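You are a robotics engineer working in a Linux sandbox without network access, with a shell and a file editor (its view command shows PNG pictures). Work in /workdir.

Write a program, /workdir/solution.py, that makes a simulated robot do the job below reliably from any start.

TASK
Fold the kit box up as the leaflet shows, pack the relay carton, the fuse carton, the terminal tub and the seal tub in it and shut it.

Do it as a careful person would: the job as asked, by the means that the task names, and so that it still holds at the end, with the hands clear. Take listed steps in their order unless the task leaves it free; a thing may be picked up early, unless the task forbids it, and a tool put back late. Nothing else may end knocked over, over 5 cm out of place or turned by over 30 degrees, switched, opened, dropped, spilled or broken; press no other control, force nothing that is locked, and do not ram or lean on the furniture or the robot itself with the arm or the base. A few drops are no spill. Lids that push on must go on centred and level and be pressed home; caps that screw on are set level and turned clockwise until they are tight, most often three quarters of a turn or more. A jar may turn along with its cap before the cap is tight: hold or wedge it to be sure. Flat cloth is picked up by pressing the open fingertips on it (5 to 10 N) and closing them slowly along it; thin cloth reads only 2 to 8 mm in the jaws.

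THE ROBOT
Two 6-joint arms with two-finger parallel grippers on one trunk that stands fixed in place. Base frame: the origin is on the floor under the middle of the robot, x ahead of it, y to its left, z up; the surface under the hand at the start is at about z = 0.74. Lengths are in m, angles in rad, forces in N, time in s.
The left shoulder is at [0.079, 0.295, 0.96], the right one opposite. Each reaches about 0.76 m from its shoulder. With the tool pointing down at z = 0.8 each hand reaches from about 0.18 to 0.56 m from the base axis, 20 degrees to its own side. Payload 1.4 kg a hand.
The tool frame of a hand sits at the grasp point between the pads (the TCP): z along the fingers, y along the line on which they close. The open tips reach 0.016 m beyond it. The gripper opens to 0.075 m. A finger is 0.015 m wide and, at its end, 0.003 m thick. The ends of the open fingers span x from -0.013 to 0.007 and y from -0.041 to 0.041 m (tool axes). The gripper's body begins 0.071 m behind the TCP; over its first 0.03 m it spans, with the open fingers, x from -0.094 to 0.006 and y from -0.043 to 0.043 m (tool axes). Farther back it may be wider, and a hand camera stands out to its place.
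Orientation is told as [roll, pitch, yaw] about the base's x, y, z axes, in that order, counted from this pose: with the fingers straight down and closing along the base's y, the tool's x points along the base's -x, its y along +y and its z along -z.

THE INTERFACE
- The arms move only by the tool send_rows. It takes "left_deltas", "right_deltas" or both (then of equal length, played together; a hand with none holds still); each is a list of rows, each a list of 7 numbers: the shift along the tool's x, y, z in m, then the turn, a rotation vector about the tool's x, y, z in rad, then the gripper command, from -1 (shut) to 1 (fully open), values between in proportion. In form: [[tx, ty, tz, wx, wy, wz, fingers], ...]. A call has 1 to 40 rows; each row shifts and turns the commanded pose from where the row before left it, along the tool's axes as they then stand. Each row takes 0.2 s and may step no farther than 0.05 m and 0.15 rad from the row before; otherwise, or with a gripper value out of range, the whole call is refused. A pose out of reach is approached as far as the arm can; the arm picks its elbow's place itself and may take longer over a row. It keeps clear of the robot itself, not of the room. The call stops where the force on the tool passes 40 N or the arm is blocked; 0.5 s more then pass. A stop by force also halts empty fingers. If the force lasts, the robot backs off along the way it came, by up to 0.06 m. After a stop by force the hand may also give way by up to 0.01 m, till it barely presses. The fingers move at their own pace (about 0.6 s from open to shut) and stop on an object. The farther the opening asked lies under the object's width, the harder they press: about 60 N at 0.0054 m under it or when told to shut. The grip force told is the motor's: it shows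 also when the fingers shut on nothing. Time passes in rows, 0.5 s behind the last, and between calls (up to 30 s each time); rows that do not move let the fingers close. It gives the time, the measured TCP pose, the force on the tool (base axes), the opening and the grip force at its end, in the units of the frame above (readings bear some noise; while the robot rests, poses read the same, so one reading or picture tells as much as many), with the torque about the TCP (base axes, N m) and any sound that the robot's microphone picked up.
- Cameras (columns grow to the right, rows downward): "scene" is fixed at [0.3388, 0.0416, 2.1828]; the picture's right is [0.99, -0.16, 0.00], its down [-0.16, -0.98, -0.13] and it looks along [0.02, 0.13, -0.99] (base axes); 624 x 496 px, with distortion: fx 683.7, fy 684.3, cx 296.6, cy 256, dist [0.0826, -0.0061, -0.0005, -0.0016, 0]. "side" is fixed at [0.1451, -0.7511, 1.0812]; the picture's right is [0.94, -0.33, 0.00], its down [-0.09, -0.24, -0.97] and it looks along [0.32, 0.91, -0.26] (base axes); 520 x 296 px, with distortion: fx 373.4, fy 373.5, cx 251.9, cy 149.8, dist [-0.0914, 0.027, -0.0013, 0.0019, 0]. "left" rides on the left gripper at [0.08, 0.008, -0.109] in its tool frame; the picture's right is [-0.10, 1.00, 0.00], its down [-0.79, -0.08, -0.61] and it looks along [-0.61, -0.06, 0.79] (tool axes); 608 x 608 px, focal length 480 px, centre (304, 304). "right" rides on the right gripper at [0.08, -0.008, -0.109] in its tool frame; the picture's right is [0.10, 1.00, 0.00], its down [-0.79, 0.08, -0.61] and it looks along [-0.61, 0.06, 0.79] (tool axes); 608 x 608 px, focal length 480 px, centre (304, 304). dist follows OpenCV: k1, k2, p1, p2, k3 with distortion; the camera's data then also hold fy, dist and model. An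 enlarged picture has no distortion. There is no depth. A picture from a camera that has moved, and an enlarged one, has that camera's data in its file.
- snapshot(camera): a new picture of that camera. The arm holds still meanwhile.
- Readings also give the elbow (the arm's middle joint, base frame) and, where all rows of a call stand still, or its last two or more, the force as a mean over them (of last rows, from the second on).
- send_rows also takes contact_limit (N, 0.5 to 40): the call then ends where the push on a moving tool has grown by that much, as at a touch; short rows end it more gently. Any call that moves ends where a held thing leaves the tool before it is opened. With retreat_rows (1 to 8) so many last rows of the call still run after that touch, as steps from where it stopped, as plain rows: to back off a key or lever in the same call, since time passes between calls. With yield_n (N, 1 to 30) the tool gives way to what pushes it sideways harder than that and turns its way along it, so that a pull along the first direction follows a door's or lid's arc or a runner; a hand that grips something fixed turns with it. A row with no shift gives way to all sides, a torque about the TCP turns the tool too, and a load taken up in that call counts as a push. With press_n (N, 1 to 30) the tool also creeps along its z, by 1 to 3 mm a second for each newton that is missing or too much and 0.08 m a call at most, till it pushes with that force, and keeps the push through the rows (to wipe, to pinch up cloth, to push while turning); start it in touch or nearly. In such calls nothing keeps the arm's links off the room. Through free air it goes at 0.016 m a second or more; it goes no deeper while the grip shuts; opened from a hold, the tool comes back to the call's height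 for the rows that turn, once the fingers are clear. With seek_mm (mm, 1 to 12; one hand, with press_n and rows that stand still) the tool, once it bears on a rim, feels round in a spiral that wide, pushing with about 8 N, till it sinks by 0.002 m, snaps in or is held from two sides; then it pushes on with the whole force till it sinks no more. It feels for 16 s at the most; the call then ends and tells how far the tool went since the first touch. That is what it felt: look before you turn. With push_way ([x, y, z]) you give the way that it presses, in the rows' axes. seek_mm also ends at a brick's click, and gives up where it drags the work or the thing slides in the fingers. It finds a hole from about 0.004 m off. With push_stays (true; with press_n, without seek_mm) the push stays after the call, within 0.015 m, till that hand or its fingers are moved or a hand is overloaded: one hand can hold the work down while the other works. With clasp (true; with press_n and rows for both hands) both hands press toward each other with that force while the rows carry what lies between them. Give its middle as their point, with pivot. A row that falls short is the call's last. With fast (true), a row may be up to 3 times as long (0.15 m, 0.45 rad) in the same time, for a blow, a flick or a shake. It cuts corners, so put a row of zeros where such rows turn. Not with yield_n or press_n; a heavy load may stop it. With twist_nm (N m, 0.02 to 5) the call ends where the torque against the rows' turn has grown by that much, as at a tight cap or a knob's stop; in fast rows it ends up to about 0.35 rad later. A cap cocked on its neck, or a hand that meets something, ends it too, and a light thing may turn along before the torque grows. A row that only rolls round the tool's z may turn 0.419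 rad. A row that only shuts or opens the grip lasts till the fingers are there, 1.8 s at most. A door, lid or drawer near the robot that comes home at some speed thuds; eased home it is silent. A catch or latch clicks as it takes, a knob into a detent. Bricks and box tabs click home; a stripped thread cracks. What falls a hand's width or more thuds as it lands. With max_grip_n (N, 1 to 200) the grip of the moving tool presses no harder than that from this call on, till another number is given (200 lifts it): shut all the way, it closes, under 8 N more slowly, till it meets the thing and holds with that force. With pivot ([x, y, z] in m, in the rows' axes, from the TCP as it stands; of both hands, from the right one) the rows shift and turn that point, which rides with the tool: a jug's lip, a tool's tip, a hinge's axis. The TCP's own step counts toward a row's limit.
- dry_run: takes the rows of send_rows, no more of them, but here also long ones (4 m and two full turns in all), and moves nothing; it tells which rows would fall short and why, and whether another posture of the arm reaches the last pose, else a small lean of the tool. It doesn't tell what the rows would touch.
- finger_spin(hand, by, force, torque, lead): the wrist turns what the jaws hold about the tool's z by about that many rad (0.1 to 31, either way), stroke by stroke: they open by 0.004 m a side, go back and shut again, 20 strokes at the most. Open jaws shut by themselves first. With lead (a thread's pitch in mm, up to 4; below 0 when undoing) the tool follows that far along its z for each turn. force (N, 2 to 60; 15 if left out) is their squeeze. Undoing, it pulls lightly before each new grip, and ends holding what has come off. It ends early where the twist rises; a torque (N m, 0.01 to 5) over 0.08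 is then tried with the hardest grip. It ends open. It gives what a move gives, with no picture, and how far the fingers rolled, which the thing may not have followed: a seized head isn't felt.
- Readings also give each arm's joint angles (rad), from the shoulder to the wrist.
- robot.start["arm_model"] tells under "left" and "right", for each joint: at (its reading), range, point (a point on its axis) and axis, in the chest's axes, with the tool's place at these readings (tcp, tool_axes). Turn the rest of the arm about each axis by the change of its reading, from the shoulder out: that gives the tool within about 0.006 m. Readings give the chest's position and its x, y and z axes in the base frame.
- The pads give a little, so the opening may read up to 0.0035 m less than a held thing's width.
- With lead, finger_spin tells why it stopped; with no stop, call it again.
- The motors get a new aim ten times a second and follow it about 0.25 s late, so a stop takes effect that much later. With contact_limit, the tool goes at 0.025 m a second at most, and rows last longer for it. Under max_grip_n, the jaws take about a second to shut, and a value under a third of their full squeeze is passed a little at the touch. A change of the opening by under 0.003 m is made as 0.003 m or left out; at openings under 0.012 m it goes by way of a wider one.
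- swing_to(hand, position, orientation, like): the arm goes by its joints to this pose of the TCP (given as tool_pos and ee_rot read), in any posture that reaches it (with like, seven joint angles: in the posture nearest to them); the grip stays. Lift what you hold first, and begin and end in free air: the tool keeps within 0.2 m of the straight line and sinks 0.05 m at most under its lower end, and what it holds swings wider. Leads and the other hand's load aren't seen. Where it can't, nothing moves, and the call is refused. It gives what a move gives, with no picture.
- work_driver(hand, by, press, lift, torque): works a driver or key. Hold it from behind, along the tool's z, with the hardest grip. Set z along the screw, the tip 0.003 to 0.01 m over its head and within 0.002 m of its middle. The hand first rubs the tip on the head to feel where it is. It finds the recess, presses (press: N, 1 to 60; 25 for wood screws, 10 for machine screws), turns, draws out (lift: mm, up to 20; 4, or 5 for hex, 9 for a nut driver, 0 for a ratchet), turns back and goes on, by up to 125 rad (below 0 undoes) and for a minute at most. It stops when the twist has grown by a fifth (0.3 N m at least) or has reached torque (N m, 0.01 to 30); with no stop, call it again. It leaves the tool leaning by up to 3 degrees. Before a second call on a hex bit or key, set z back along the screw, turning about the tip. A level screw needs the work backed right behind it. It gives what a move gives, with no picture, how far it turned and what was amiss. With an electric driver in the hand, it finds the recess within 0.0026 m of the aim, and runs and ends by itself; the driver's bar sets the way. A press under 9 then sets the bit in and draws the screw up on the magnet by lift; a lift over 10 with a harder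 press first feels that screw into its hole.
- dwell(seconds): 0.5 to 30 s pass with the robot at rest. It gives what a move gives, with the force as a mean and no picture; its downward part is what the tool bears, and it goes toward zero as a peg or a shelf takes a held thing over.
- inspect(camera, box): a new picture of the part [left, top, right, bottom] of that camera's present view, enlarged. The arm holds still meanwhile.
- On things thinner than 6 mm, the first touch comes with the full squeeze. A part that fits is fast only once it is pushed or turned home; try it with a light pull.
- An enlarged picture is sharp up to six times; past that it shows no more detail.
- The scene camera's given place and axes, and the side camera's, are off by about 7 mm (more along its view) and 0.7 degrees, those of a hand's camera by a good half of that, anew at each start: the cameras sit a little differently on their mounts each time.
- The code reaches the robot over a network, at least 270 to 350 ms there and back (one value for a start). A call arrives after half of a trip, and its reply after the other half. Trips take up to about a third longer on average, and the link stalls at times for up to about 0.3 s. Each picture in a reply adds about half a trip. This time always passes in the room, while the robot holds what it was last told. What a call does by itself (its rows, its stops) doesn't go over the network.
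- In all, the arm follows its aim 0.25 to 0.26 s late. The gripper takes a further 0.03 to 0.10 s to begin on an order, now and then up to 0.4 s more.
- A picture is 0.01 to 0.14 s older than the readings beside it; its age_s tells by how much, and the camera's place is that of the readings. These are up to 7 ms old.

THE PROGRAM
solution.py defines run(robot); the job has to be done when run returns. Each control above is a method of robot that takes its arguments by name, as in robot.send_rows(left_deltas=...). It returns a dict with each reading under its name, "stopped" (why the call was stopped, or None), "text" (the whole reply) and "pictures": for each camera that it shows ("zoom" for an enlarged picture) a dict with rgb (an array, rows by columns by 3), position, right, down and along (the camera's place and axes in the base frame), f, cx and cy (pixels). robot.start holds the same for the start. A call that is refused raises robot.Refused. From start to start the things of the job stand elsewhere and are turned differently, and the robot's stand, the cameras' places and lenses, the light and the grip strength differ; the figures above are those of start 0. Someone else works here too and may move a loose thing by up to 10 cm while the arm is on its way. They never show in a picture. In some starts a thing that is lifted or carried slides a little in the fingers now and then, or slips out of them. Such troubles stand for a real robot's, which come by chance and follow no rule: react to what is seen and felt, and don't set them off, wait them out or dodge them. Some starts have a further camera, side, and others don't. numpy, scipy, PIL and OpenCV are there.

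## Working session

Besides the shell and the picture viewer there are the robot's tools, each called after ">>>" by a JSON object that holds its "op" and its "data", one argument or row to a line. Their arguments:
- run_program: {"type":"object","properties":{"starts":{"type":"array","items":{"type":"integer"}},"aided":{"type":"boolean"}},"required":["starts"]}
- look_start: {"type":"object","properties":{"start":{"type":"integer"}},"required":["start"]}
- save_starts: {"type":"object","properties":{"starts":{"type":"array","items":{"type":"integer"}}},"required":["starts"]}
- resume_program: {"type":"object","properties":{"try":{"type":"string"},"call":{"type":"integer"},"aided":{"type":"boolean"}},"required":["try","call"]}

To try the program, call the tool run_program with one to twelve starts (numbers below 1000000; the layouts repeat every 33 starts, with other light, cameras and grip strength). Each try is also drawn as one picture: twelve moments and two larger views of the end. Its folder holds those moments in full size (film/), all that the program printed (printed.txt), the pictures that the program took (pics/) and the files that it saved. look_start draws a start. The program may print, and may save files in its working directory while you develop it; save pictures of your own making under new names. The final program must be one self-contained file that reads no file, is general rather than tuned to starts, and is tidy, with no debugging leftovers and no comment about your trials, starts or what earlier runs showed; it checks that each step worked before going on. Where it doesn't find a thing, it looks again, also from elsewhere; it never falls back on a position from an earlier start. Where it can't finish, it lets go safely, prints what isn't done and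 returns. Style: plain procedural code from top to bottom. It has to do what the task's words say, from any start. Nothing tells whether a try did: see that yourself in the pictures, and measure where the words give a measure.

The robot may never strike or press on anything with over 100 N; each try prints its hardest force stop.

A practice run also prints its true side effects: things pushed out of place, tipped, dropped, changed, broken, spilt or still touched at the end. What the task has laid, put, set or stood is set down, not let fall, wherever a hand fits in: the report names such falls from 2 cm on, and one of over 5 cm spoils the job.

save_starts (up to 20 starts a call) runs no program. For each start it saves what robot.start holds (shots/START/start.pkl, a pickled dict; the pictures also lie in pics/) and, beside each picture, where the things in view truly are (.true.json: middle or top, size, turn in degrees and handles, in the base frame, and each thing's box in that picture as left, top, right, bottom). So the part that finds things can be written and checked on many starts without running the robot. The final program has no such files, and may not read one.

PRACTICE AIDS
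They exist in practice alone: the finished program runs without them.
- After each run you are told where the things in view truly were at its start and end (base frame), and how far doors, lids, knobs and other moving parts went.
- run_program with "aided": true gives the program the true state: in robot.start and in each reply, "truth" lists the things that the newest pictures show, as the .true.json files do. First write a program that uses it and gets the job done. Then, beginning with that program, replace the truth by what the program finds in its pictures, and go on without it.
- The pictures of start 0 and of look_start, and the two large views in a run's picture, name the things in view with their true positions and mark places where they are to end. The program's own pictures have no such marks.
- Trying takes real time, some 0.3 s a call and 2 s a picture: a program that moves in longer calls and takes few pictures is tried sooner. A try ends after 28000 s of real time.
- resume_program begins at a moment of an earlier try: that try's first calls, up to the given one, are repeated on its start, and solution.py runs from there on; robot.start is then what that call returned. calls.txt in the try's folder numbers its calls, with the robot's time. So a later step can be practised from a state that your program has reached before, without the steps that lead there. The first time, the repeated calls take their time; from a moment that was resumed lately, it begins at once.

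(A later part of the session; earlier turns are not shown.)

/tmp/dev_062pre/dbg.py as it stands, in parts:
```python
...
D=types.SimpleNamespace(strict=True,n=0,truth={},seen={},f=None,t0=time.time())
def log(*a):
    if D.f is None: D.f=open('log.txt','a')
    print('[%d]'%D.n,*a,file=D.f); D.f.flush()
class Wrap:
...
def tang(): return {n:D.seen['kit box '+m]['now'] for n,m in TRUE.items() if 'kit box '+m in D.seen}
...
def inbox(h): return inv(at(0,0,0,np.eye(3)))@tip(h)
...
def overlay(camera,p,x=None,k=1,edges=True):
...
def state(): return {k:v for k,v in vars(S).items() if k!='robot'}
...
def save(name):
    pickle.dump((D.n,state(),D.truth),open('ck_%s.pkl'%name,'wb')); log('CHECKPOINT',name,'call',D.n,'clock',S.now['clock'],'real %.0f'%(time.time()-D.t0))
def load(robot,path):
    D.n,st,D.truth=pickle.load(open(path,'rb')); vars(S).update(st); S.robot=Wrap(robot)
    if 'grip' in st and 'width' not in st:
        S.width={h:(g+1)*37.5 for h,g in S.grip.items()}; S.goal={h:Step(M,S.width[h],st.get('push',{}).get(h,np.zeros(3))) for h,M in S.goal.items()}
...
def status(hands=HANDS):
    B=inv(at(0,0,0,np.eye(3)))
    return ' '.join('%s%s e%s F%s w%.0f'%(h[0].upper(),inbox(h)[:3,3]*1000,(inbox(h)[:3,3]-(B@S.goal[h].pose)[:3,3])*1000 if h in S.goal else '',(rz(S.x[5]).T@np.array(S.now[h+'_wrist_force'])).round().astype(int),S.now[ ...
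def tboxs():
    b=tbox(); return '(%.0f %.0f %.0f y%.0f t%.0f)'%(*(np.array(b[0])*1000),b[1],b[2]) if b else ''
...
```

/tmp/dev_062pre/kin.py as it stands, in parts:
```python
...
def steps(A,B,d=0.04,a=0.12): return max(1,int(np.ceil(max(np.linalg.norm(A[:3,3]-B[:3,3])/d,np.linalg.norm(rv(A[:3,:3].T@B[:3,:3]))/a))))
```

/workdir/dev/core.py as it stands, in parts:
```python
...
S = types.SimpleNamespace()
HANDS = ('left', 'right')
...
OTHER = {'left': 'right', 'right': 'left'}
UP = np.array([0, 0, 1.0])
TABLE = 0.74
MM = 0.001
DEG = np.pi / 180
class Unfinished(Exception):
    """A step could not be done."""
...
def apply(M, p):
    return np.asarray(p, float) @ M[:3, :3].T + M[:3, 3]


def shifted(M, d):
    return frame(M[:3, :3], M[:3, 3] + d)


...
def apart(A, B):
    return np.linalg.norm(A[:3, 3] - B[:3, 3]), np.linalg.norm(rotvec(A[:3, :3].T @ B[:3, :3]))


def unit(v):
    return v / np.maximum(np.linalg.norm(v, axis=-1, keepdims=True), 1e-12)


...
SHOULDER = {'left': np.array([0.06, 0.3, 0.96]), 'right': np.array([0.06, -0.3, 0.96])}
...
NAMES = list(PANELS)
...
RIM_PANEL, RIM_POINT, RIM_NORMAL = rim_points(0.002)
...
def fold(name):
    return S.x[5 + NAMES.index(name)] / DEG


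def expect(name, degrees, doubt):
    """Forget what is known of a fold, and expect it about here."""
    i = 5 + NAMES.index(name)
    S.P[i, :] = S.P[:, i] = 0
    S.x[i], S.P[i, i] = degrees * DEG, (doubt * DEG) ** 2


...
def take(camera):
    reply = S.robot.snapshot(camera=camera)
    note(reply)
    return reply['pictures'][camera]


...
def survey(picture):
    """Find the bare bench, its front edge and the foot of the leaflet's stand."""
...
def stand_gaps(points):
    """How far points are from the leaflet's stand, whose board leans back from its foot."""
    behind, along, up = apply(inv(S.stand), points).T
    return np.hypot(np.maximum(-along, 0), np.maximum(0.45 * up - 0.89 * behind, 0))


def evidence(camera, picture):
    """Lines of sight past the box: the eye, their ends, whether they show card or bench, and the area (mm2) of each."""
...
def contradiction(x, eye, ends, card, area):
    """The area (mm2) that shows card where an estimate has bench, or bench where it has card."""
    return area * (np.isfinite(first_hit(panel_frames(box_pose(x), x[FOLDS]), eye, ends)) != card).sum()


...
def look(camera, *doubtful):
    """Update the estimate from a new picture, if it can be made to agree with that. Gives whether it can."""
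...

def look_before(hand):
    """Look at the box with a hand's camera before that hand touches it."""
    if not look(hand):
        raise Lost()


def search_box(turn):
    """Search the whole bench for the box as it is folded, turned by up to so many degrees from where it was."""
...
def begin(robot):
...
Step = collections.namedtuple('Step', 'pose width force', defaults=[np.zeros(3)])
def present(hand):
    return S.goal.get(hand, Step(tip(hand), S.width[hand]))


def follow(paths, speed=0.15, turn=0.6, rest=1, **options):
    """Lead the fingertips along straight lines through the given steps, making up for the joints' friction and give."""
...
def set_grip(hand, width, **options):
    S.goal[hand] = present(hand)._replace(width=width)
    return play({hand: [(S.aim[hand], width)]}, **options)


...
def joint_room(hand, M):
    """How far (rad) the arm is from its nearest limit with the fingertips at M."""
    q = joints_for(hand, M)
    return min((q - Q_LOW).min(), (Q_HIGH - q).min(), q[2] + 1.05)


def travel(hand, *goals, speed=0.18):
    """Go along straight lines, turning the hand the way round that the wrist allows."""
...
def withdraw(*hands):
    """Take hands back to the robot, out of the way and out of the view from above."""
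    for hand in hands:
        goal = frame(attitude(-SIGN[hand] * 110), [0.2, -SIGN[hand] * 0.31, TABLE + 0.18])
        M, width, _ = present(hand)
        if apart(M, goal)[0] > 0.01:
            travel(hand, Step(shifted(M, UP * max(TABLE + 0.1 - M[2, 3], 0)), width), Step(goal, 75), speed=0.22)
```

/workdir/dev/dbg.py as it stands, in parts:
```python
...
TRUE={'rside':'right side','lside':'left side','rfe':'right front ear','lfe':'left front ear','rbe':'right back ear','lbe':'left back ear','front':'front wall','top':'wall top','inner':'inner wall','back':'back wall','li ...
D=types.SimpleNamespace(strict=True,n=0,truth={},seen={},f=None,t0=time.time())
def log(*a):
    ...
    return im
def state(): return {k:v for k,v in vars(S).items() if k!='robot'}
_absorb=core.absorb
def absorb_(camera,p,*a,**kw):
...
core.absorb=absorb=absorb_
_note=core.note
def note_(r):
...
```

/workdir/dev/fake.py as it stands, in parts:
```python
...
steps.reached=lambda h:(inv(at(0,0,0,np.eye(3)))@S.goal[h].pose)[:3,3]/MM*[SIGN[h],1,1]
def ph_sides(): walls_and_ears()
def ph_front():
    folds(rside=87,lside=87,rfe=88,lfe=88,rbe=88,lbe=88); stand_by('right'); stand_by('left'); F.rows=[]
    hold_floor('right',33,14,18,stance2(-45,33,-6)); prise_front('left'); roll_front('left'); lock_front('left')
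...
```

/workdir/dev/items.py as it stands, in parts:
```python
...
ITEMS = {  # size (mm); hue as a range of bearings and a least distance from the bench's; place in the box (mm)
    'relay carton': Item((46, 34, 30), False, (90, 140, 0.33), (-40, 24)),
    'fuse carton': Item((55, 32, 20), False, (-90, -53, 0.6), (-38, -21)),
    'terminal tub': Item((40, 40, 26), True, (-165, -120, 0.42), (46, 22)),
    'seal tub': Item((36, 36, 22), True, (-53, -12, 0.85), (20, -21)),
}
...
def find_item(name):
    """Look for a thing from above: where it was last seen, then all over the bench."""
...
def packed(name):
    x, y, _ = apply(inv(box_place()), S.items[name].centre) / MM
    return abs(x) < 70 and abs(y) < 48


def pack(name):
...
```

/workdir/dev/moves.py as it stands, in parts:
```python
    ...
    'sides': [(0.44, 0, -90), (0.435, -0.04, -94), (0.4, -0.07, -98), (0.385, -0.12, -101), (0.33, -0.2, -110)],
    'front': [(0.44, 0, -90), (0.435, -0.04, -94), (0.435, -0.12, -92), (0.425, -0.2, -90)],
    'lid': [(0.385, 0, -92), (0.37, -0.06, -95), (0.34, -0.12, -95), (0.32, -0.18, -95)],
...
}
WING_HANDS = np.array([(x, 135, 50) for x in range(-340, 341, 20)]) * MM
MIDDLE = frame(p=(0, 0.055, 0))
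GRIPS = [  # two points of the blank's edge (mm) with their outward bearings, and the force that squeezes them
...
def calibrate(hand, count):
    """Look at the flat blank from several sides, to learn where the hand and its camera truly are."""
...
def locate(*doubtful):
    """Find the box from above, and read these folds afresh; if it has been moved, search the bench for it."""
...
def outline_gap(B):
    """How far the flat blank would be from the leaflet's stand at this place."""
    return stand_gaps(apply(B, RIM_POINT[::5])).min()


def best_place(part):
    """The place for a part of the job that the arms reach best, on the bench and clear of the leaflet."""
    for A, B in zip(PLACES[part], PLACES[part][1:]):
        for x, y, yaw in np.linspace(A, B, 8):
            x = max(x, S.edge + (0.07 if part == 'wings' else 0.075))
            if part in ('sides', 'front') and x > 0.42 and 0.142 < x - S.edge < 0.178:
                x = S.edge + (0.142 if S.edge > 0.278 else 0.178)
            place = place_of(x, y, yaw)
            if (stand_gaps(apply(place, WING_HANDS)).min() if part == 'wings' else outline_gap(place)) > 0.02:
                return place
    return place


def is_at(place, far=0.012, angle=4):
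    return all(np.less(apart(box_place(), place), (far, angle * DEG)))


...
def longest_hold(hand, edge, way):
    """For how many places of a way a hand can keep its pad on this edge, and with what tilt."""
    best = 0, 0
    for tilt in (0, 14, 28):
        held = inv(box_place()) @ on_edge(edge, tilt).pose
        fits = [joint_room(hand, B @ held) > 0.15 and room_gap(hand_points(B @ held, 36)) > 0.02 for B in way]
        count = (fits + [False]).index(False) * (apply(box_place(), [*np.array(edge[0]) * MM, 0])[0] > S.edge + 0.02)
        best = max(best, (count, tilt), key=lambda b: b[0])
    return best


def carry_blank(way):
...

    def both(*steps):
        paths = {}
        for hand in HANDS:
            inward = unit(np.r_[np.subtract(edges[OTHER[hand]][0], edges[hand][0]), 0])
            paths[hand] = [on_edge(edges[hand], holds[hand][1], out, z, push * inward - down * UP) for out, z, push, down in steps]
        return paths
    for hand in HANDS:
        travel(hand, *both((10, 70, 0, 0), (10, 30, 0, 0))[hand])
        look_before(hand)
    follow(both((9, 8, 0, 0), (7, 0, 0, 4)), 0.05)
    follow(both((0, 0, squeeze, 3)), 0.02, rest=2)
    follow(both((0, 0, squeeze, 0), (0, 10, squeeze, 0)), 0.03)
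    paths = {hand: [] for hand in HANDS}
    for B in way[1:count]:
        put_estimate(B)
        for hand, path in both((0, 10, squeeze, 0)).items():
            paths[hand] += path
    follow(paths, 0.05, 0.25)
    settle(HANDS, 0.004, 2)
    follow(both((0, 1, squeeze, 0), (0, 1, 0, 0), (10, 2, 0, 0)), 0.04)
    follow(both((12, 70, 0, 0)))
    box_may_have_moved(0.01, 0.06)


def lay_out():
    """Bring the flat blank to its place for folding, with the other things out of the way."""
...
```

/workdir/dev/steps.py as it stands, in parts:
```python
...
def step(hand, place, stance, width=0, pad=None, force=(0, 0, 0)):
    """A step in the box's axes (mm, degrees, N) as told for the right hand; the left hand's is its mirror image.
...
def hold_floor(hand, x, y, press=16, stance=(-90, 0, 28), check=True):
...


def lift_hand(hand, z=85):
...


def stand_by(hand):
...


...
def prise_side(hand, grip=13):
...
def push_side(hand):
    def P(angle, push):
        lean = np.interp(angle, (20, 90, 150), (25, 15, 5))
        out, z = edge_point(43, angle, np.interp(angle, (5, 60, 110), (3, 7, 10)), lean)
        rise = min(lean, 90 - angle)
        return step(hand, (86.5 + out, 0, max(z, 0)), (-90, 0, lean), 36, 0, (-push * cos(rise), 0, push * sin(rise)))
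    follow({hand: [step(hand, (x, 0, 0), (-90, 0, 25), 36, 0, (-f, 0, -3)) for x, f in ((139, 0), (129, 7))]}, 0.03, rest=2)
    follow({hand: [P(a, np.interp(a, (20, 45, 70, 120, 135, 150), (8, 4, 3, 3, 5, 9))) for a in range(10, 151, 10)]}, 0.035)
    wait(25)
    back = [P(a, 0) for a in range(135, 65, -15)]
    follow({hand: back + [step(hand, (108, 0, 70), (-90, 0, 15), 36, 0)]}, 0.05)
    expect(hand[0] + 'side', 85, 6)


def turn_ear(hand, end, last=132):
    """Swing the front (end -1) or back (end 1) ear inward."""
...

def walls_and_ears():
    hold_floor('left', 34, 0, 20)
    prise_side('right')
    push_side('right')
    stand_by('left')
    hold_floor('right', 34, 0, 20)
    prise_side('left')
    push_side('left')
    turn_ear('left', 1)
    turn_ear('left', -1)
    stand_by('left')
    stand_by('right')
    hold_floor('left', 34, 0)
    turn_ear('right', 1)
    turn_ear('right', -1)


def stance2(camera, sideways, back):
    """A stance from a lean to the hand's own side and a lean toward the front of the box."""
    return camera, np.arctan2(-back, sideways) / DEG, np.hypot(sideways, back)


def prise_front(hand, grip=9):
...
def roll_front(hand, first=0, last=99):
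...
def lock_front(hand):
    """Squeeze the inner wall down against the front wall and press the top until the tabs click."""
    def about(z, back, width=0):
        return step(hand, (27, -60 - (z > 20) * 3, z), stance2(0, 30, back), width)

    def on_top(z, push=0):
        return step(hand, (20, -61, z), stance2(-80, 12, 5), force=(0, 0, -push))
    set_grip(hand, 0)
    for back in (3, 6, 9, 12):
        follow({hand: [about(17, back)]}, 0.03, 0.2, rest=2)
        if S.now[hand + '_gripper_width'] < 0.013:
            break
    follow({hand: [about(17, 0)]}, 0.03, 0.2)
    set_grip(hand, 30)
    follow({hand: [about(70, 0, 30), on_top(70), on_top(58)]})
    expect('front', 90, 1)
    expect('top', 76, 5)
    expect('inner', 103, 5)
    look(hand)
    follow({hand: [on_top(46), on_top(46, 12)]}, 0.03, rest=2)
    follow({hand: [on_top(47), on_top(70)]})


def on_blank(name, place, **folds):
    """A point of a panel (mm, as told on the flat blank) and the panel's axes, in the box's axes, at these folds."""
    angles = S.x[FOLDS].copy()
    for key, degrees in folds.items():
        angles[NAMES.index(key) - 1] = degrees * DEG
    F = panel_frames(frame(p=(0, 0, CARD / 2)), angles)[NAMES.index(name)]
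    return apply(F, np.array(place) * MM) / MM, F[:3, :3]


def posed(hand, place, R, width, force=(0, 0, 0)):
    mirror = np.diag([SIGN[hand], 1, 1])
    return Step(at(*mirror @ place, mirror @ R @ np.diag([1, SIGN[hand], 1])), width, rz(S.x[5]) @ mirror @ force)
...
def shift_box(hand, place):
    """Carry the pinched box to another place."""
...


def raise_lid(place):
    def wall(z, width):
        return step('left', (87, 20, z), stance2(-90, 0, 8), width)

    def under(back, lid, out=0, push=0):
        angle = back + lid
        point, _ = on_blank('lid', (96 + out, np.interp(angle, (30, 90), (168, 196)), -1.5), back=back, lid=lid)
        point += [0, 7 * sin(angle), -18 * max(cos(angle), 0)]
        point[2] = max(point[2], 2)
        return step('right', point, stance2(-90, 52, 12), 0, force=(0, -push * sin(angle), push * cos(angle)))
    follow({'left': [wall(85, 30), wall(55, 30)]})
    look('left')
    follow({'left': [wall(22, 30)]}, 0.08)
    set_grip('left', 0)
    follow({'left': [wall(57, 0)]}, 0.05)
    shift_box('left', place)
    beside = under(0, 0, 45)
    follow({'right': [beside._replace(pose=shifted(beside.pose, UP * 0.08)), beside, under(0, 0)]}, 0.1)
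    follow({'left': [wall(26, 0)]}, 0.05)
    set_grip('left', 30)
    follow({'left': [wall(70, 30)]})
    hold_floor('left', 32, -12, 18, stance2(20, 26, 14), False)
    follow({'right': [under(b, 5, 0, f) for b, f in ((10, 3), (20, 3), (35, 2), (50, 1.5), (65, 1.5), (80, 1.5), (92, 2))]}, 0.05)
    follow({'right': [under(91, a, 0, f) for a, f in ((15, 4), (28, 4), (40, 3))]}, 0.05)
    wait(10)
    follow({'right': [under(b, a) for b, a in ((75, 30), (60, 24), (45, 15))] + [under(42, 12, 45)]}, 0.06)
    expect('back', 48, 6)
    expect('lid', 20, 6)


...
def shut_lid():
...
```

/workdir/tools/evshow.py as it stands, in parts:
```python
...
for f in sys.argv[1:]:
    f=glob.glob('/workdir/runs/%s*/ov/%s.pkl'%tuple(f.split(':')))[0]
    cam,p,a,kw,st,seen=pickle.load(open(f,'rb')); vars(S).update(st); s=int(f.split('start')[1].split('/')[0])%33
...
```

```bash
cd /workdir; python3 - <<'E'
m=open('dev/moves.py').read()
m=m.replace('''WING_HANDS = np.array([(x, 135, 50) for x in range(-340, 341, 20)]) * MM
''','''BLANK = RIM_POINT[::5]
TAKEN_UP = {  # points that the box and the hands reach on the leaflet's side
    'sides': np.vstack([BLANK, [-0.17, 0.18, 0.085]]), 'front': BLANK, 'lid': BLANK,
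    'wings': np.array([(x, 0.135, 0.05) for x in np.linspace(-0.34, 0.1, 20)])}
''')
m=m.replace("RIM_POINT[::5])).min()","BLANK)).min()")
m=m.replace("(stand_gaps(apply(place, WING_HANDS)).min() if part == 'wings' else outline_gap(place)) > 0.02","stand_gaps(apply(place, TAKEN_UP[part])).min() > 0.018")
m=m.replace("(0.435, -0.12, -92), (0.425, -0.2, -90)]","(0.435, -0.11, -95), (0.43, -0.17, -99)]")
m=m.replace("        fits = [joint_room(hand, B @ held) > 0.15 and","        fits = [joint_room(hand, shifted(B @ held, 0.03 * UP)) > 0.15 and")
m=m.replace("*both((10, 70, 0, 0), (10, 30, 0, 0))[hand]","*both((10, 55, 0, 0), (10, 30, 0, 0))[hand]").replace("follow(both((12, 70, 0, 0)))","follow(both((12, 45, 0, 0)))")
m+='''

def move_by_wall(place):
    """Pinch a side wall and draw the box to a place."""
    hand = 'right' if min(S.x[1], place[1, 3]) < -0.03 else 'left'
    travel(hand, on_wall(hand, 85, 30), on_wall(hand, 55, 30))
    look_before(hand)
    follow({hand: [on_wall(hand, 22, 30)]}, 0.08)
    set_grip(hand, 0)
    follow({hand: [on_wall(hand, 30, 0)]}, 0.05)
    shift_box(hand, place)
    follow({hand: [on_wall(hand, 23, 0)]}, 0.05)
    set_grip(hand, 30)
    follow({hand: [on_wall(hand, 85, 30)]})
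'''
open('dev/moves.py','w').write(m)
c=open('dev/core.py').read()
c=c.replace('''        M, width, _ = present(hand)
        if apart(M, goal)[0] > 0.01:
            travel(hand, Step(shifted(M, UP * max(TABLE + 0.1 - M[2, 3], 0)), width), Step(goal, 75), speed=0.22)''','''        M, width, _ = present(hand)
        raised = shifted(M, UP * max(TABLE + 0.1 - M[2, 3], 0))
        while joint_room(hand, raised) < 0 and apart(raised, M)[0] < 0.12:
            raised = shifted(raised, 0.01 * unit(SHOULDER[hand] - raised[:3, 3]))
        if apart(M, goal)[0] > 0.01:
            travel(hand, Step(raised, width), Step(goal, 75), speed=0.22)''')
open('dev/core.py','w').write(c)

s=open('dev/steps.py').read()
s=s.replace("        look(hand)\n    follow({hand: [step(hand, (x, y, 3)","        look_before(hand)\n    follow({hand: [step(hand, (x, y, 3)")
s=s.replace("    look(hand)\n","    look_before(hand)\n").replace("    look('left')\n","    look_before('left')\n")
s=s.replace("    expect(hand[0] + 'side', 85, 6)\n","    expect(hand[0] + 'side', 85, 6)\n    expect(hand[0] + 'fe', -6, 8)\n    expect(hand[0] + 'be', -6, 8)\n")
a=s.index("def walls_and_ears"); b=s.index("def stance2")
s=s[:a]+'''def raise_side(hand):
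    hold_floor(OTHER[hand], 34, 0, 20)
    if fold(hand[0] + 'side') < 10:
        prise_side(hand)
    push_side(hand)


def turn_ears(hand):
    """Swing both ears of one side inward, and look at them with the other hand's camera."""
    ears = {1: hand[0] + 'be', -1: hand[0] + 'fe'}
    hold_floor(OTHER[hand], 34, 0)
    for end, name in ears.items():
        if fold(name) < 72:
            turn_ear(hand, end)
    stand_by(hand)
    lift_hand(OTHER[hand])
    follow({OTHER[hand]: [step(OTHER[hand], (70, 0, 100), (-10, -60, 15), 75)]})
    look(OTHER[hand], *ears.values())


'''+s[b:]
s=s.replace('''def raise_lid(place):
    def wall(z, width):
        return step('left', (87, 20, z), stance2(-90, 0, 8), width)
''','''def on_wall(hand, z, width):
    return step(hand, (87, 5, z), stance2(-90, 0, 8), width)


def raise_lid(place):
    def wall(z, width):
        return on_wall('left', z, width)
''')
s=s.replace('''    follow({hand: [on_top(47), on_top(70)]})
''','''    follow({hand: [on_top(47), on_top(70)]})
    expect('top', 84, 4)
    expect('inner', 95, 4)


def fold_front():
    hold_floor('right', 33, 14, 18, stance2(-45, 33, -6))
    prise_front('left')
    roll_front('left')
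    S.heard = ''
    lock_front('left')
    for name in ('rside', 'lside', 'rfe', 'lfe'):
        expect(name, 90, 1.5)
''')
open('dev/steps.py','w').write(s)
f=open('dev/fake.py').read()
f=f.replace("def ph_sides(): walls_and_ears()","def ph_sides():\n    for h in ('right','left'): raise_side(h); stand_by('left'); stand_by('right')\n    for h in HANDS: turn_ears(h); stand_by('left'); stand_by('right')")
open('dev/fake.py','w').write(f)

d=open('dev/dbg.py').read()
a=d.index("_absorb=core.absorb"); b=d.index("_note=core.note")
d=d[:a]+'''_absorb=core.absorb; _look=core.look; _take=core.take; _close=core.take_close
def keep(f):
    def g(*a): D.pic=f(*a); D.before=pickle.dumps({k:v for k,v in state().items() if k not in('scene','now','spots')}); return D.pic
    return g
core.take=take=keep(_take); core.take_close=take_close=keep(_close)
def look_(camera,*a):
    os.makedirs('ov',exist_ok=True); t0={h:inbox(h)[:3,3] for h in HANDS}; t=time.process_time(); S.last_fit=(0,0,0)
    ok=_look(camera,*a); ta=tang(); p=D.pic; t=time.process_time()-t
    st=pickle.loads(D.before); st['now']={k:v for k,v in S.now.items() if k!='pictures'}
    pickle.dump((camera,p,a,{},st,dict(D.seen)),open('ov/%03d.pkl'%D.n,'wb'))
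    log('look',camera,ok,'fit %.2f n%d r%.0f'%S.last_fit,'c%.0f'%contradiction(S.x,*evidence(camera,p)),*[(inbox(h)[:3,3]-t0[h])*1000 for h in HANDS if h==camera],'box',S.x[:2]*1000,'%.1f'%(S.x[5]/DEG),tboxs()," ".join('%s=%.0f/%s'%(n,fold(n),'%.0f'%ta[n] if n in ta else '?') for n in NAMES[1:] if abs(fold(n))>1.5 or abs(ta.get(n,0))>1.5))
    cv2.imwrite('ov/%03d.jpg'%D.n,overlay(camera,p)); return ok
core.look=look=look_
'''+d[b:]
d=d.replace("strict=True","strict=False")
d=d.replace("def state(): return {k:v for k,v in vars(S).items() if k!='robot'}","def state(): return {k:v for k,v in vars(S).items() if k!='robot'}\ncore.checkpoint=lambda n:save(n)")
open('dev/dbg.py','w').write(d)
E
cat > dev/main.py <<'E'
import core
from core import *
from steps import *
from items import *
from moves import *

# ---------------------------------------------------------------- the job


def attempt(what, action, done, *doubtful):
    """Do a step, and again if need be, until the box is seen to be as it should."""
    for _ in range(3):
        core.trace('BEGIN ' + what)  #dev
        try:
            action()
        except Lost:
            core.trace('LOST')  #dev
        for hand in HANDS:
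            stand_by(hand)
        locate(*doubtful)
        if done():
            return
    raise Unfinished(what)


def bring_to(part):
    place = best_place(part)
    if not is_at(place, 0.018, 5):
        attempt('moving the box', lambda: move_by_wall(place), lambda: is_at(place, 0.018, 5))


def look_round():
    withdraw(*HANDS)
    survey(take('scene'))
    search_box(180)
    locate()
    for hand in HANDS:
        calibrate(hand, 4)
    locate()
    survey(take('scene'))


def make_ready():
    lay_out()
    for hand in HANDS:
        calibrate(hand, 3)
    for hand in HANDS:
        travel(hand, step(hand, (170, 0, 85), (-90, 0, 15)))


def fold_sides():
    for hand in ('right', 'left'):
        side = hand[0] + 'side'
        attempt('raising the %s wall' % hand, lambda: raise_side(hand), lambda: fold(side) > 76, side)
    for hand in HANDS:
        attempt('turning the %s ears in' % hand, lambda: turn_ears(hand), lambda: min(fold(hand[0] + 'fe'), fold(hand[0] + 'be')) > 72)


def close_front():
    bring_to('front')
    attempt('rolling the front wall', fold_front, lambda: 'click' in S.heard and fold('front') > 80, 'front')


def stand_lid():
    attempt('raising the lid', lambda: raise_lid(best_place('lid')), lambda: fold('back') + fold('lid') > 55, 'back')
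    bring_to('wings')


def fold_lid():
    attempt('folding the wings and the flap', fold_wings_and_flap, lambda: True, 'rwing', 'lwing', 'flap')


def pack_all():
    withdraw(*HANDS)
    for _ in range(14):
        locate()
        missing = [name for name in ITEMS if not (find_item(name) and packed(name))]
        if not missing:
            return
        pack(missing[0])
    raise Unfinished('packing the ' + ' and the '.join(missing))


def close_box():
    for hand in HANDS:
        travel(hand, step(hand, (170, 0, 85), (-90, 0, 15)))
    shut_lid()
    withdraw(*HANDS)
    expect('back', 88, 3)
    expect('lid', 92, 4)
    expect('flap', 86, 5)
    locate()


STAGES = [look_round, make_ready, fold_sides, close_front, stand_lid, fold_lid, pack_all, close_box]
E
cat > dev/go.py <<'E'
"""development driver: stages with checkpoints"""
from dbg import *
import dbg, main, traceback, glob
def go(robot,first=None,last=None,ck=None):
    names=[f.__name__ for f in main.STAGES]
    if ck: load(robot,glob.glob('/workdir/runs/'+ck)[0])
    else: begin(Wrap(robot))
    try:
        for f in main.STAGES[names.index(first) if first else 0:names.index(last)+1 if last else 99]:
            f(); log('STAGE',f.__name__,status([])); save(f.__name__)
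        print('done',status([]))
    except Unfinished as e: log('UNFINISHED',e); print('UNFINISHED',e)
    except Exception: log('CRASH',traceback.format_exc()); print('CRASH',traceback.format_exc()[-300:])
E
cat > solution.py <<'E'
import sys; sys.path.insert(0,'/workdir/dev')
from go import *
def run(robot): go(robot,last='make_ready')
E
python3 tools/record.py; python3 tools/plantest.py 6 7 9 13 14 15 18 21 22 26 27 28 30; python3 -c "
import sys; sys.path.insert(0,'dev'); import go"
```

```text
sides 156
front 50
rais 30
wings 87
shut 36
6 (439 -6 -91) j0.28 s80 b81 (439 -6 -91) j0.60 s99 b29 (385 0 -92) j0.65 s99 b99 (385 0 -92) j0.32 s99 b42 11/18ej-0.04 8/8sj0.31 0s
7 (440 0 -90) j0.27 s14 b82 (440 0 -90) j0.59 s88 b30 (385 0 -92) j0.65 s99 b99 (385 0 -92) j0.32 s75 b42 5/28sj0.59 11/24ej0.37 3/14ej0.86 12/12sj0.30 1s
9 (394 -91 -99) j0.28 s63 b25 (435 -110 -95) j0.49 s99 b21 (366 -69 -95) j0.62 s99 b88 (385 0 -92) j0.32 s99 b42 12/17ej0.33 6/6sj0.40 0s
13 (438 -17 -92) j0.28 s99 b78 (438 -17 -92) j0.58 s99 b26 (385 0 -92) j0.65 s99 b99 (385 0 -92) j0.32 s99 b42 12/23ej0.23 12/12sj0.24 1s
14 (354 -166 -106) j-0.54 s-22 b0 (431 -161 -98) j0.07 s-45 b15 (331 -146 -95) j0.51 s45 b56 (300 -100 -90) j-0.06 s47 b0 7/7sj0.64 0s
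15 (389 -106 -100) j0.17 s21 b20 (435 -90 -95) j0.51 s54 b21 (361 -77 -95) j0.61 s99 b84 (359 -46 -94) j0.28 s54 b20 4/4sj0.76 0s
18 (440 0 -90) j0.27 s99 b82 (440 0 -90) j0.59 s99 b30 (387 0 -92) j0.65 s99 b99 (385 0 -92) j0.32 s99 b42 8/30sj-0.04 14/23ej0.17 10/10sj0.47 1s
21 (389 -106 -100) j0.17 s34 b20 (434 -127 -96) j0.44 s99 b19 (344 -111 -95) j0.57 s99 b68 (385 0 -92) j0.32 s83 b42 5/5sj0.78 0s
22 (377 -131 -102) j-0.21 s63 b7 (431 -153 -98) j0.19 s85 b16 (349 -103 -95) j0.58 s99 b72 (359 -46 -94) j0.28 s57 b20 6/6sj0.69 0s
26 (435 -40 -94) j0.28 s99 b72 (435 -40 -94) j0.55 s99 b21 (431 -34 -94) j0.35 s99 b99 (426 0 -92) j-0.05 s99 b81 10/30sj0.13 11/21ej0.29 4/11ej0.34 8/8sj0.48 1s
27 (391 -99 -100) j0.23 s88 b23 (431 -161 -98) j0.07 s99 b15 (357 -86 -95) j0.60 s99 b81 (385 0 -92) j0.32 s99 b42 10/10sj0.20 0s
28 (389 -106 -100) j0.17 s48 b20 (434 -119 -96) j0.47 s95 b20 (353 -94 -95) j0.59 s99 b76 (385 0 -92) j0.32 s85 b42 8/8sj0.78 0s
30 (387 -113 -101) j0.11 s15 b18 (435 -100 -95) j0.50 s51 b21 (361 -77 -95) j0.61 s99 b84 (385 0 -92) j0.32 s48 b42 4/4sj0.48 0s
```

>>> {"op": "run_program", "data": {
  "starts": [0,6,1],
  "aided": true
}}

```text
start 0: the program ran to its end; ended at 55 s after 34 calls; force stops 0; side effects: none; picture: runs/062_start0/film.png
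truly, at the start (base frame, m): kit box middle [0.438, 0.017, 0.741], turned -58.0 degrees; relay carton middle [0.48, 0.281, 0.755], turned 88.0 degrees; kit box inside top [0.44, 0.018, 0.743], turned -58.0 degrees; fuse carton middle [0.291, 0.241, 0.75], turned 20.0 degrees; terminal tub middle [0.332, -0.215, 0.753], turned -144.0 degrees; seal tub middle [0.605, -0.096, 0.751], turned 133.0 degrees; kit box inner wall middle [0.321, -0.055, 0.741], turned to 0.0 degrees (shut 90.0, open 0.0); kit box wall top middle [0.342, -0.042, 0.741], turned to -0.0 degrees (shut 90.0, open 0.0); kit box front wall middle [0.363, -0.029, 0.741], turned to -0.0 degrees (shut 90.0, open 0.0); kit box left side middle [0.382, 0.109, 0.741], turned to 0.0 degrees (shut 90.0, open 0.0); kit box right front ear middle [0.418, -0.122, 0.741], turned to -0.0 degrees (shut 90.0, open 0.0); kit box left back ear middle [0.456, 0.155, 0.741], turned to 0.0 degrees (shut 90.0, open 0.0); kit box left front ear middle [0.305, 0.062, 0.741], turned to -0.0 degrees (shut 90.0, open 0.0); kit box right side middle [0.495, -0.075, 0.741], turned to 0.0 degrees (shut 90.0, open 0.0); kit box left lid wing middle [0.535, 0.192, 0.741], turned to 0.0 degrees (shut 90.0, open 0.0); kit box back wall middle [0.514, 0.063, 0.741], turned to -0.0 degrees (shut 90.0, open 0.0)
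truly, at the end (base frame, m): kit box middle [0.438, 0.017, 0.741], turned -58.0 degrees; relay carton middle [0.48, 0.281, 0.755], turned 88.0 degrees; kit box inside top [0.44, 0.018, 0.743], turned -58.0 degrees; fuse carton middle [0.291, 0.241, 0.75], turned 20.0 degrees; terminal tub middle [0.332, -0.215, 0.753], turned -144.0 degrees; seal tub middle [0.605, -0.096, 0.751], turned 133.0 degrees; kit box inner wall middle [0.321, -0.055, 0.741], turned to 0.0 degrees (shut 90.0, open 0.0); kit box left front ear middle [0.305, 0.062, 0.741], turned to -0.0 degrees (shut 90.0, open 0.0); kit box left side middle [0.382, 0.109, 0.741], turned to 0.0 degrees (shut 90.0, open 0.0); kit box right front ear middle [0.418, -0.122, 0.741], turned to -0.0 degrees (shut 90.0, open 0.0); kit box wall top middle [0.342, -0.042, 0.741], turned to -0.0 degrees (shut 90.0, open 0.0); kit box left back ear middle [0.456, 0.155, 0.741], turned to 0.0 degrees (shut 90.0, open 0.0); kit box front wall middle [0.363, -0.029, 0.741], turned to -0.0 degrees (shut 90.0, open 0.0); kit box left lid wing middle [0.535, 0.192, 0.741], turned to 0.0 degrees (shut 90.0, open 0.0); kit box right side middle [0.495, -0.075, 0.741], turned to 0.0 degrees (shut 90.0, open 0.0); kit box back wall middle [0.514, 0.063, 0.741], turned to -0.0 degrees (shut 90.0, open 0.0)
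truly, parts that move: kit box inner wall turns from 90 (shut) to 0 (open) degrees: 0 at the start, 0 to 0 on the way, 0 at the end; kit box wall top turns from 90 (shut) to 0 (open) degrees: -0 at the start, -0 to -0 on the way, -0 at the end; kit box front wall turns from 90 (shut) to 0 (open) degrees: -0 at the start, -0 to -0 on the way, -0 at the end; kit box left side turns from 90 (shut) to 0 (open) degrees: 0 at the start, 0 to 0 on the way, 0 at the end; kit box right front ear turns from 90 (shut) to 0 (open) degrees: -0 at the start, -0 to -0 on the way, -0 at the end; kit box left back ear turns from 90 (shut) to 0 (open) degrees: 0 at the start, 0 to 0 on the way, 0 at the end; kit box left front ear turns from 90 (shut) to 0 (open) degrees: -0 at the start, -0 to -0 on the way, -0 at the end; kit box right side turns from 90 (shut) to 0 (open) degrees: 0 at the start, 0 to 0 on the way, 0 at the end
UNFINISHED there is no room for the terminal tub

start 6: the program ran to its end; ended at 290 s after 163 calls; force stops 0; side effects: none; picture: runs/062_start6/film.png
truly, at the start (base frame, m): kit box middle [0.479, -0.029, 0.741], turned 4.0 degrees; relay carton middle [0.337, 0.228, 0.755], turned 158.0 degrees; kit box inside top [0.479, -0.027, 0.743], turned 4.0 degrees; fuse carton middle [0.478, 0.318, 0.75], turned 13.0 degrees; terminal tub middle [0.305, -0.255, 0.753], turned -67.0 degrees; seal tub middle [0.629, -0.216, 0.751], turned -70.0 degrees; kit box left lid wing middle [0.37, 0.138, 0.741], turned to 0.0 degrees (shut 90.0, open 0.0); kit box left back ear middle [0.366, 0.051, 0.741], turned to 0.0 degrees (shut 90.0, open 0.0); kit box left front ear middle [0.377, -0.126, 0.741], turned to -0.0 degrees (shut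 90.0, open 0.0); kit box lid middle [0.468, 0.142, 0.741], turned to -0.0 degrees (shut 90.0, open 0.0); kit box left side middle [0.371, -0.036, 0.741], turned to 0.0 degrees (shut 90.0, open 0.0); kit box back wall middle [0.473, 0.059, 0.741], turned to -0.0 degrees (shut 90.0, open 0.0); kit box lid flap middle [0.463, 0.22, 0.741], turned to 0.0 degrees (shut 90.0, open 0.0); kit box front wall middle [0.485, -0.117, 0.741], turned to -0.0 degrees (shut 90.0, open 0.0); kit box wall top middle [0.486, -0.142, 0.741], turned to -0.0 degrees (shut 90.0, open 0.0); kit box inner wall middle [0.488, -0.166, 0.741], turned to 0.0 degrees (shut 90.0, open 0.0)
truly, at the end (base frame, m): kit box middle [0.449, -0.003, 0.742], turned -89.0 degrees; relay carton middle [0.409, 0.395, 0.755], turned -166.0 degrees; kit box inside top [0.451, -0.003, 0.743], turned -89.0 degrees; fuse carton middle [0.384, 0.478, 0.75], turned 28.0 degrees; terminal tub middle [0.402, -0.379, 0.753], turned 7.0 degrees; seal tub middle [0.489, -0.403, 0.751], turned 22.0 degrees; kit box right side middle [0.452, -0.111, 0.742], turned to -0.0 degrees (shut 90.0, open 0.0); kit box left side middle [0.447, 0.105, 0.742], turned to -0.1 degrees (shut 90.0, open 0.0); kit box right back ear middle [0.539, -0.109, 0.742], turned to 1.4 degrees (shut 90.0, open 0.0); kit box left back ear middle [0.535, 0.107, 0.742], turned to 1.4 degrees (shut 90.0, open 0.0); kit box left front ear middle [0.357, 0.103, 0.742], turned to 0.0 degrees (shut 90.0, open 0.0); kit box right front ear middle [0.361, -0.113, 0.742], turned to 0.1 degrees (shut 90.0, open 0.0); kit box right lid wing middle [0.625, -0.098, 0.742], turned to 0.0 degrees (shut 90.0, open 0.0); kit box left lid wing middle [0.621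, 0.098, 0.742], turned to 0.0 degrees (shut 90.0, open 0.0); kit box back wall middle [0.538, -0.001, 0.742], turned to -0.1 degrees (shut 90.0, open 0.0); kit box front wall middle [0.361, -0.005, 0.742], turned to -0.0 degrees (shut 90.0, open 0.0)
truly, parts that move: kit box left lid wing turns from 90 (shut) to 0 (open) degrees: 0 at the start, 0 to 0 on the way, 0 at the end; kit box left back ear turns from 90 (shut) to 0 (open) degrees: 0 at the start, 0 to 1.5 on the way, 1.4 at the end; kit box left front ear turns from 90 (shut) to 0 (open) degrees: -0 at the start, -0 to -0 on the way, 0 at the end; kit box lid turns from 90 (shut) to 0 (open) degrees: -0 at the start, -0 to 2.7 on the way, 0.1 at the end; kit box left side turns from 90 (shut) to 0 (open) degrees: 0 at the start, -0.1 to 0 on the way, -0.1 at the end; kit box back wall turns from 90 (shut) to 0 (open) degrees: -0 at the start, -0.3 to -0 on the way, -0.1 at the end; kit box lid flap turns from 90 (shut) to 0 (open) degrees: 0 at the start, 0 to 0 on the way, -0 at the end; kit box front wall turns from 90 (shut) to 0 (open) degrees: -0 at the start, -0.1 to 1.6 on the way, -0 at the end
done  | rbe=1 lbe=1 (449 -3 742 y-89 t0)

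start 1: the program ran to its end; ended at 248 s after 136 calls; force stops 0; side effects: none; picture: runs/062_start1/film.png
truly, at the start (base frame, m): kit box middle [0.365, -0.138, 0.741], turned -94.0 degrees; relay carton middle [0.379, 0.165, 0.755], turned 36.0 degrees; kit box inside top [0.367, -0.138, 0.743], turned -94.0 degrees; fuse carton middle [0.418, 0.097, 0.75], turned 164.0 degrees; terminal tub middle [0.453, -0.335, 0.753], turned -108.0 degrees; seal tub middle [0.36, -0.313, 0.751], turned 23.0 degrees; kit box right side middle [0.358, -0.246, 0.741], turned to 0.0 degrees (shut 90.0, open 0.0); kit box right front ear middle [0.268, -0.24, 0.741], turned to -0.0 degrees (shut 90.0, open 0.0); kit box right back ear middle [0.446, -0.251, 0.741], turned to 0.0 degrees (shut 90.0, open 0.0); kit box front wall middle [0.277, -0.132, 0.741], turned to -0.0 degrees (shut 90.0, open 0.0); kit box right lid wing middle [0.533, -0.247, 0.741], turned to 0.0 degrees (shut 90.0, open 0.0); kit box back wall middle [0.453, -0.144, 0.741], turned to -0.0 degrees (shut 90.0, open 0.0); kit box wall top middle [0.252, -0.131, 0.741], turned to -0.0 degrees (shut 90.0, open 0.0); kit box inner wall middle [0.228, -0.129, 0.741], turned to 0.0 degrees (shut 90.0, open 0.0); kit box lid middle [0.536, -0.149, 0.741], turned to -0.0 degrees (shut 90.0, open 0.0); kit box left side middle [0.372, -0.03, 0.741], turned to 0.0 degrees (shut 90.0, open 0.0)
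truly, at the end (base frame, m): kit box middle [0.383, -0.123, 0.742], turned -101.0 degrees; relay carton middle [0.419, 0.243, 0.755], turned -9.0 degrees; kit box inside top [0.385, -0.124, 0.743], turned -101.0 degrees; fuse carton middle [0.394, 0.412, 0.75], turned -162.0 degrees; terminal tub middle [0.478, -0.485, 0.753], turned -37.0 degrees; seal tub middle [0.398, -0.528, 0.751], turned 70.0 degrees; kit box right side middle [0.361, -0.229, 0.742], turned to -0.0 degrees (shut 90.0, open 0.0); kit box left side middle [0.404, -0.017, 0.742], turned to -0.0 degrees (shut 90.0, open 0.0); kit box right back ear middle [0.447, -0.246, 0.742], turned to 0.0 degrees (shut 90.0, open 0.0); kit box left back ear middle [0.49, -0.035, 0.742], turned to 0.0 degrees (shut 90.0, open 0.0); kit box right front ear middle [0.273, -0.211, 0.742], turned to 0.1 degrees (shut 90.0, open 0.0); kit box left front ear middle [0.316, 0.001, 0.742], turned to 0.0 degrees (shut 90.0, open 0.0); kit box right lid wing middle [0.534, -0.254, 0.742], turned to 0.0 degrees (shut 90.0, open 0.0); kit box left lid wing middle [0.573, -0.062, 0.742], turned to 0.0 degrees (shut 90.0, open 0.0); kit box back wall middle [0.469, -0.141, 0.742], turned to -0.1 degrees (shut 90.0, open 0.0); kit box front wall middle [0.296, -0.106, 0.742], turned to -0.0 degrees (shut 90.0, open 0.0)
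truly, parts that move: kit box right side turns from 90 (shut) to 0 (open) degrees: 0 at the start, 0 to 0 on the way, -0 at the end; kit box right front ear turns from 90 (shut) to 0 (open) degrees: -0 at the start, -0 to 0.1 on the way, 0.1 at the end; kit box right back ear turns from 90 (shut) to 0 (open) degrees: 0 at the start, 0 to 0 on the way, 0 at the end; kit box front wall turns from 90 (shut) to 0 (open) degrees: -0 at the start, -0 to -0 on the way, -0 at the end; kit box right lid wing turns from 90 (shut) to 0 (open) degrees: 0 at the start, 0 to 0 on the way, 0 at the end; kit box back wall turns from 90 (shut) to 0 (open) degrees: -0 at the start, -0.4 to -0 on the way, -0.1 at the end; kit box wall top turns from 90 (shut) to 0 (open) degrees: -0 at the start, -0 to -0 on the way, 0 at the end; kit box inner wall turns from 90 (shut) to 0 (open) degrees: 0 at the start, 0 to 0 on the way, -0 at the end
done  |  (383 -123 742 y-101 t0)
```

```bash
cd /workdir; cat > tools/lg.sh <<'E'
#!/bin/bash
# lg.sh runprefix width dropfolds grep-v
for d in /workdir/runs/$1*; do echo $d; grep -Ev "${4:-zzzz}" $d/log.txt | sed -E "s/  */ /g; s/\[ /[/g; s/ \]/]/g; s/\.( |\])/\1/g; s/\b(${3:-zzz})=[-0-9~\/?]+ ?//g" | cut -c1-${2:-200}; done
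E
chmod +x tools/lg.sh; ls runs | tail -3; tools/lg.sh 062_start0 170 zzz 'travel'
```

```text
062_start0
062_start1
062_start6
/workdir/runs/062_start0
[5] look scene True fit 0.89 n577 r40 c205 box [440.6 7.1] -58.2 (438 17 741 y-58 t0) 
[8] look left True fit 0.86 n298 r20 c0 [17.8 -1 6.5] box [440.7 8.6] -58.2 (438 17 741 y-58 t0) 
[11] look left True fit 0.91 n412 r9 c0 [-1.8 -0.7 0.5] box [440.5 8.4] -58.2 (438 17 741 y-58 t0) 
[13] look left True fit 0.96 n326 r7 c0 [-0.2 0.6 1.1] box [440.3 9.1] -58.2 (438 17 741 y-58 t0) 
[15] look left True fit 0.87 n263 r6 c0 [-0.8 -0.1 -0.8] box [440.2 8.7] -58.1 (438 17 741 y-58 t0) 
[19] look right True fit 0.92 n381 r20 c31 [1.6 5 9] box [441.1 9.3] -58.2 (438 17 741 y-58 t0) 
[22] look right True fit 0.88 n441 r8 c0 [2.7 -0.5 0] box [440.8 10.2] -58.2 (438 17 741 y-58 t0) 
[24] look right True fit 0.87 n402 r40 c20 [5.8 -21.3 -17.4] box [444.2 15.2] -58.0 (438 17 741 y-58 t0) 
[26] look right True fit 0.88 n383 r9 c0 [-0.7 6.4 0.8] box [442 12.5] -58.3 (438 17 741 y-58 t0) 
[28] look scene True fit 0.90 n564 r18 c148 box [441.7 10.7] -58.3 (438 17 741 y-58 t0) 
[29] STAGE look_round | (438 17 741 y-58 t0)
[29] CHECKPOINT look_round call 29 clock 50.8 real 53
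[30] ITEM relay carton [483.3 273.1 756] y88 (46, 34, 30) m0.7 true ([0.48, 0.281, 0.755], 88.0, 0)
[31] ITEM fuse carton [295 233.4 751] y19 (55, 32, 20) m0.8 true ([0.291, 0.241, 0.75], 20.0, 0)
[32] ITEM terminal tub [336.4 -220.6 754] y4 (40, 40, 26) m0.5 true ([0.332, -0.215, 0.753], -144.0, 0)
[33] ITEM seal tub [608.2 -101.7 752] y44 (36, 36, 22) m1.0 true ([0.605, -0.096, 0.751], 133.0, 0)
[34] UNFINISHED there is no room for the terminal tub
```

```bash
cd /workdir
python3 tools/evshow.py 062_start0:005 062_start0:024 062_start0:026; grep -E '^\[(2[0-6])\]' runs/062_start0/log.txt | cut -c1-200; cat > /tmp/a.py <<'E'
import sys; sys.path.insert(0,'/workdir/dev')
import pickle,glob
from moves import *
n,st,tr=pickle.load(open('runs/062_start0/ck_look_round.pkl','rb')); vars(S).update(st)
print(S.edge,S.stand[:3,3],len(S.spots)); 
im=np.zeros((300,300),np.uint8)
for p in S.spots: cv2.circle(im,(int(150-p[1]*250),int(270-p[0]*250)),2,255,-1)
cv2.imwrite('view/b.png',im)
E
python3 /tmp/a.py; ls runs/062_start0/pics | tail -5
```

```text
[20] travel R[42.1 10.  94.3] e[-0.1  2.1  4.3] F[1 2 2] w75 |  (438 17 741 y-58 t0)
[22] look right True fit 0.88 n441 r8 c0 [ 2.7 -0.5  0. ] box [440.8  10.2] -58.2 (438 17 741 y-58 t0) 
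[23] travel R[ 26.3 -16.6 113.2] e[-0.9  1.2  3.2] F[ 3 -8 -1] w75 |  (438 17 741 y-58 t0)
[24] look right True fit 0.87 n402 r40 c20 [  5.8 -21.3 -17.4] box [444.2  15.2] -58.0 (438 17 741 y-58 t0) 
[25] travel R[ 72.2 -22.7  62.8] e[ 3.4 13.4 12.8] F[ 1  4 -1] w75 |  (438 17 741 y-58 t0)
[26] look right True fit 0.88 n383 r9 c0 [-0.7  6.4  0.8] box [442.   12.5] -58.3 (438 17 741 y-58 t0) 
0.2595000000000004 [0.6791869  0.12761453 0.74      ] 395
039_zoom.png
040_zoom.json
040_zoom.png
041_scene.json
041_scene.png
```

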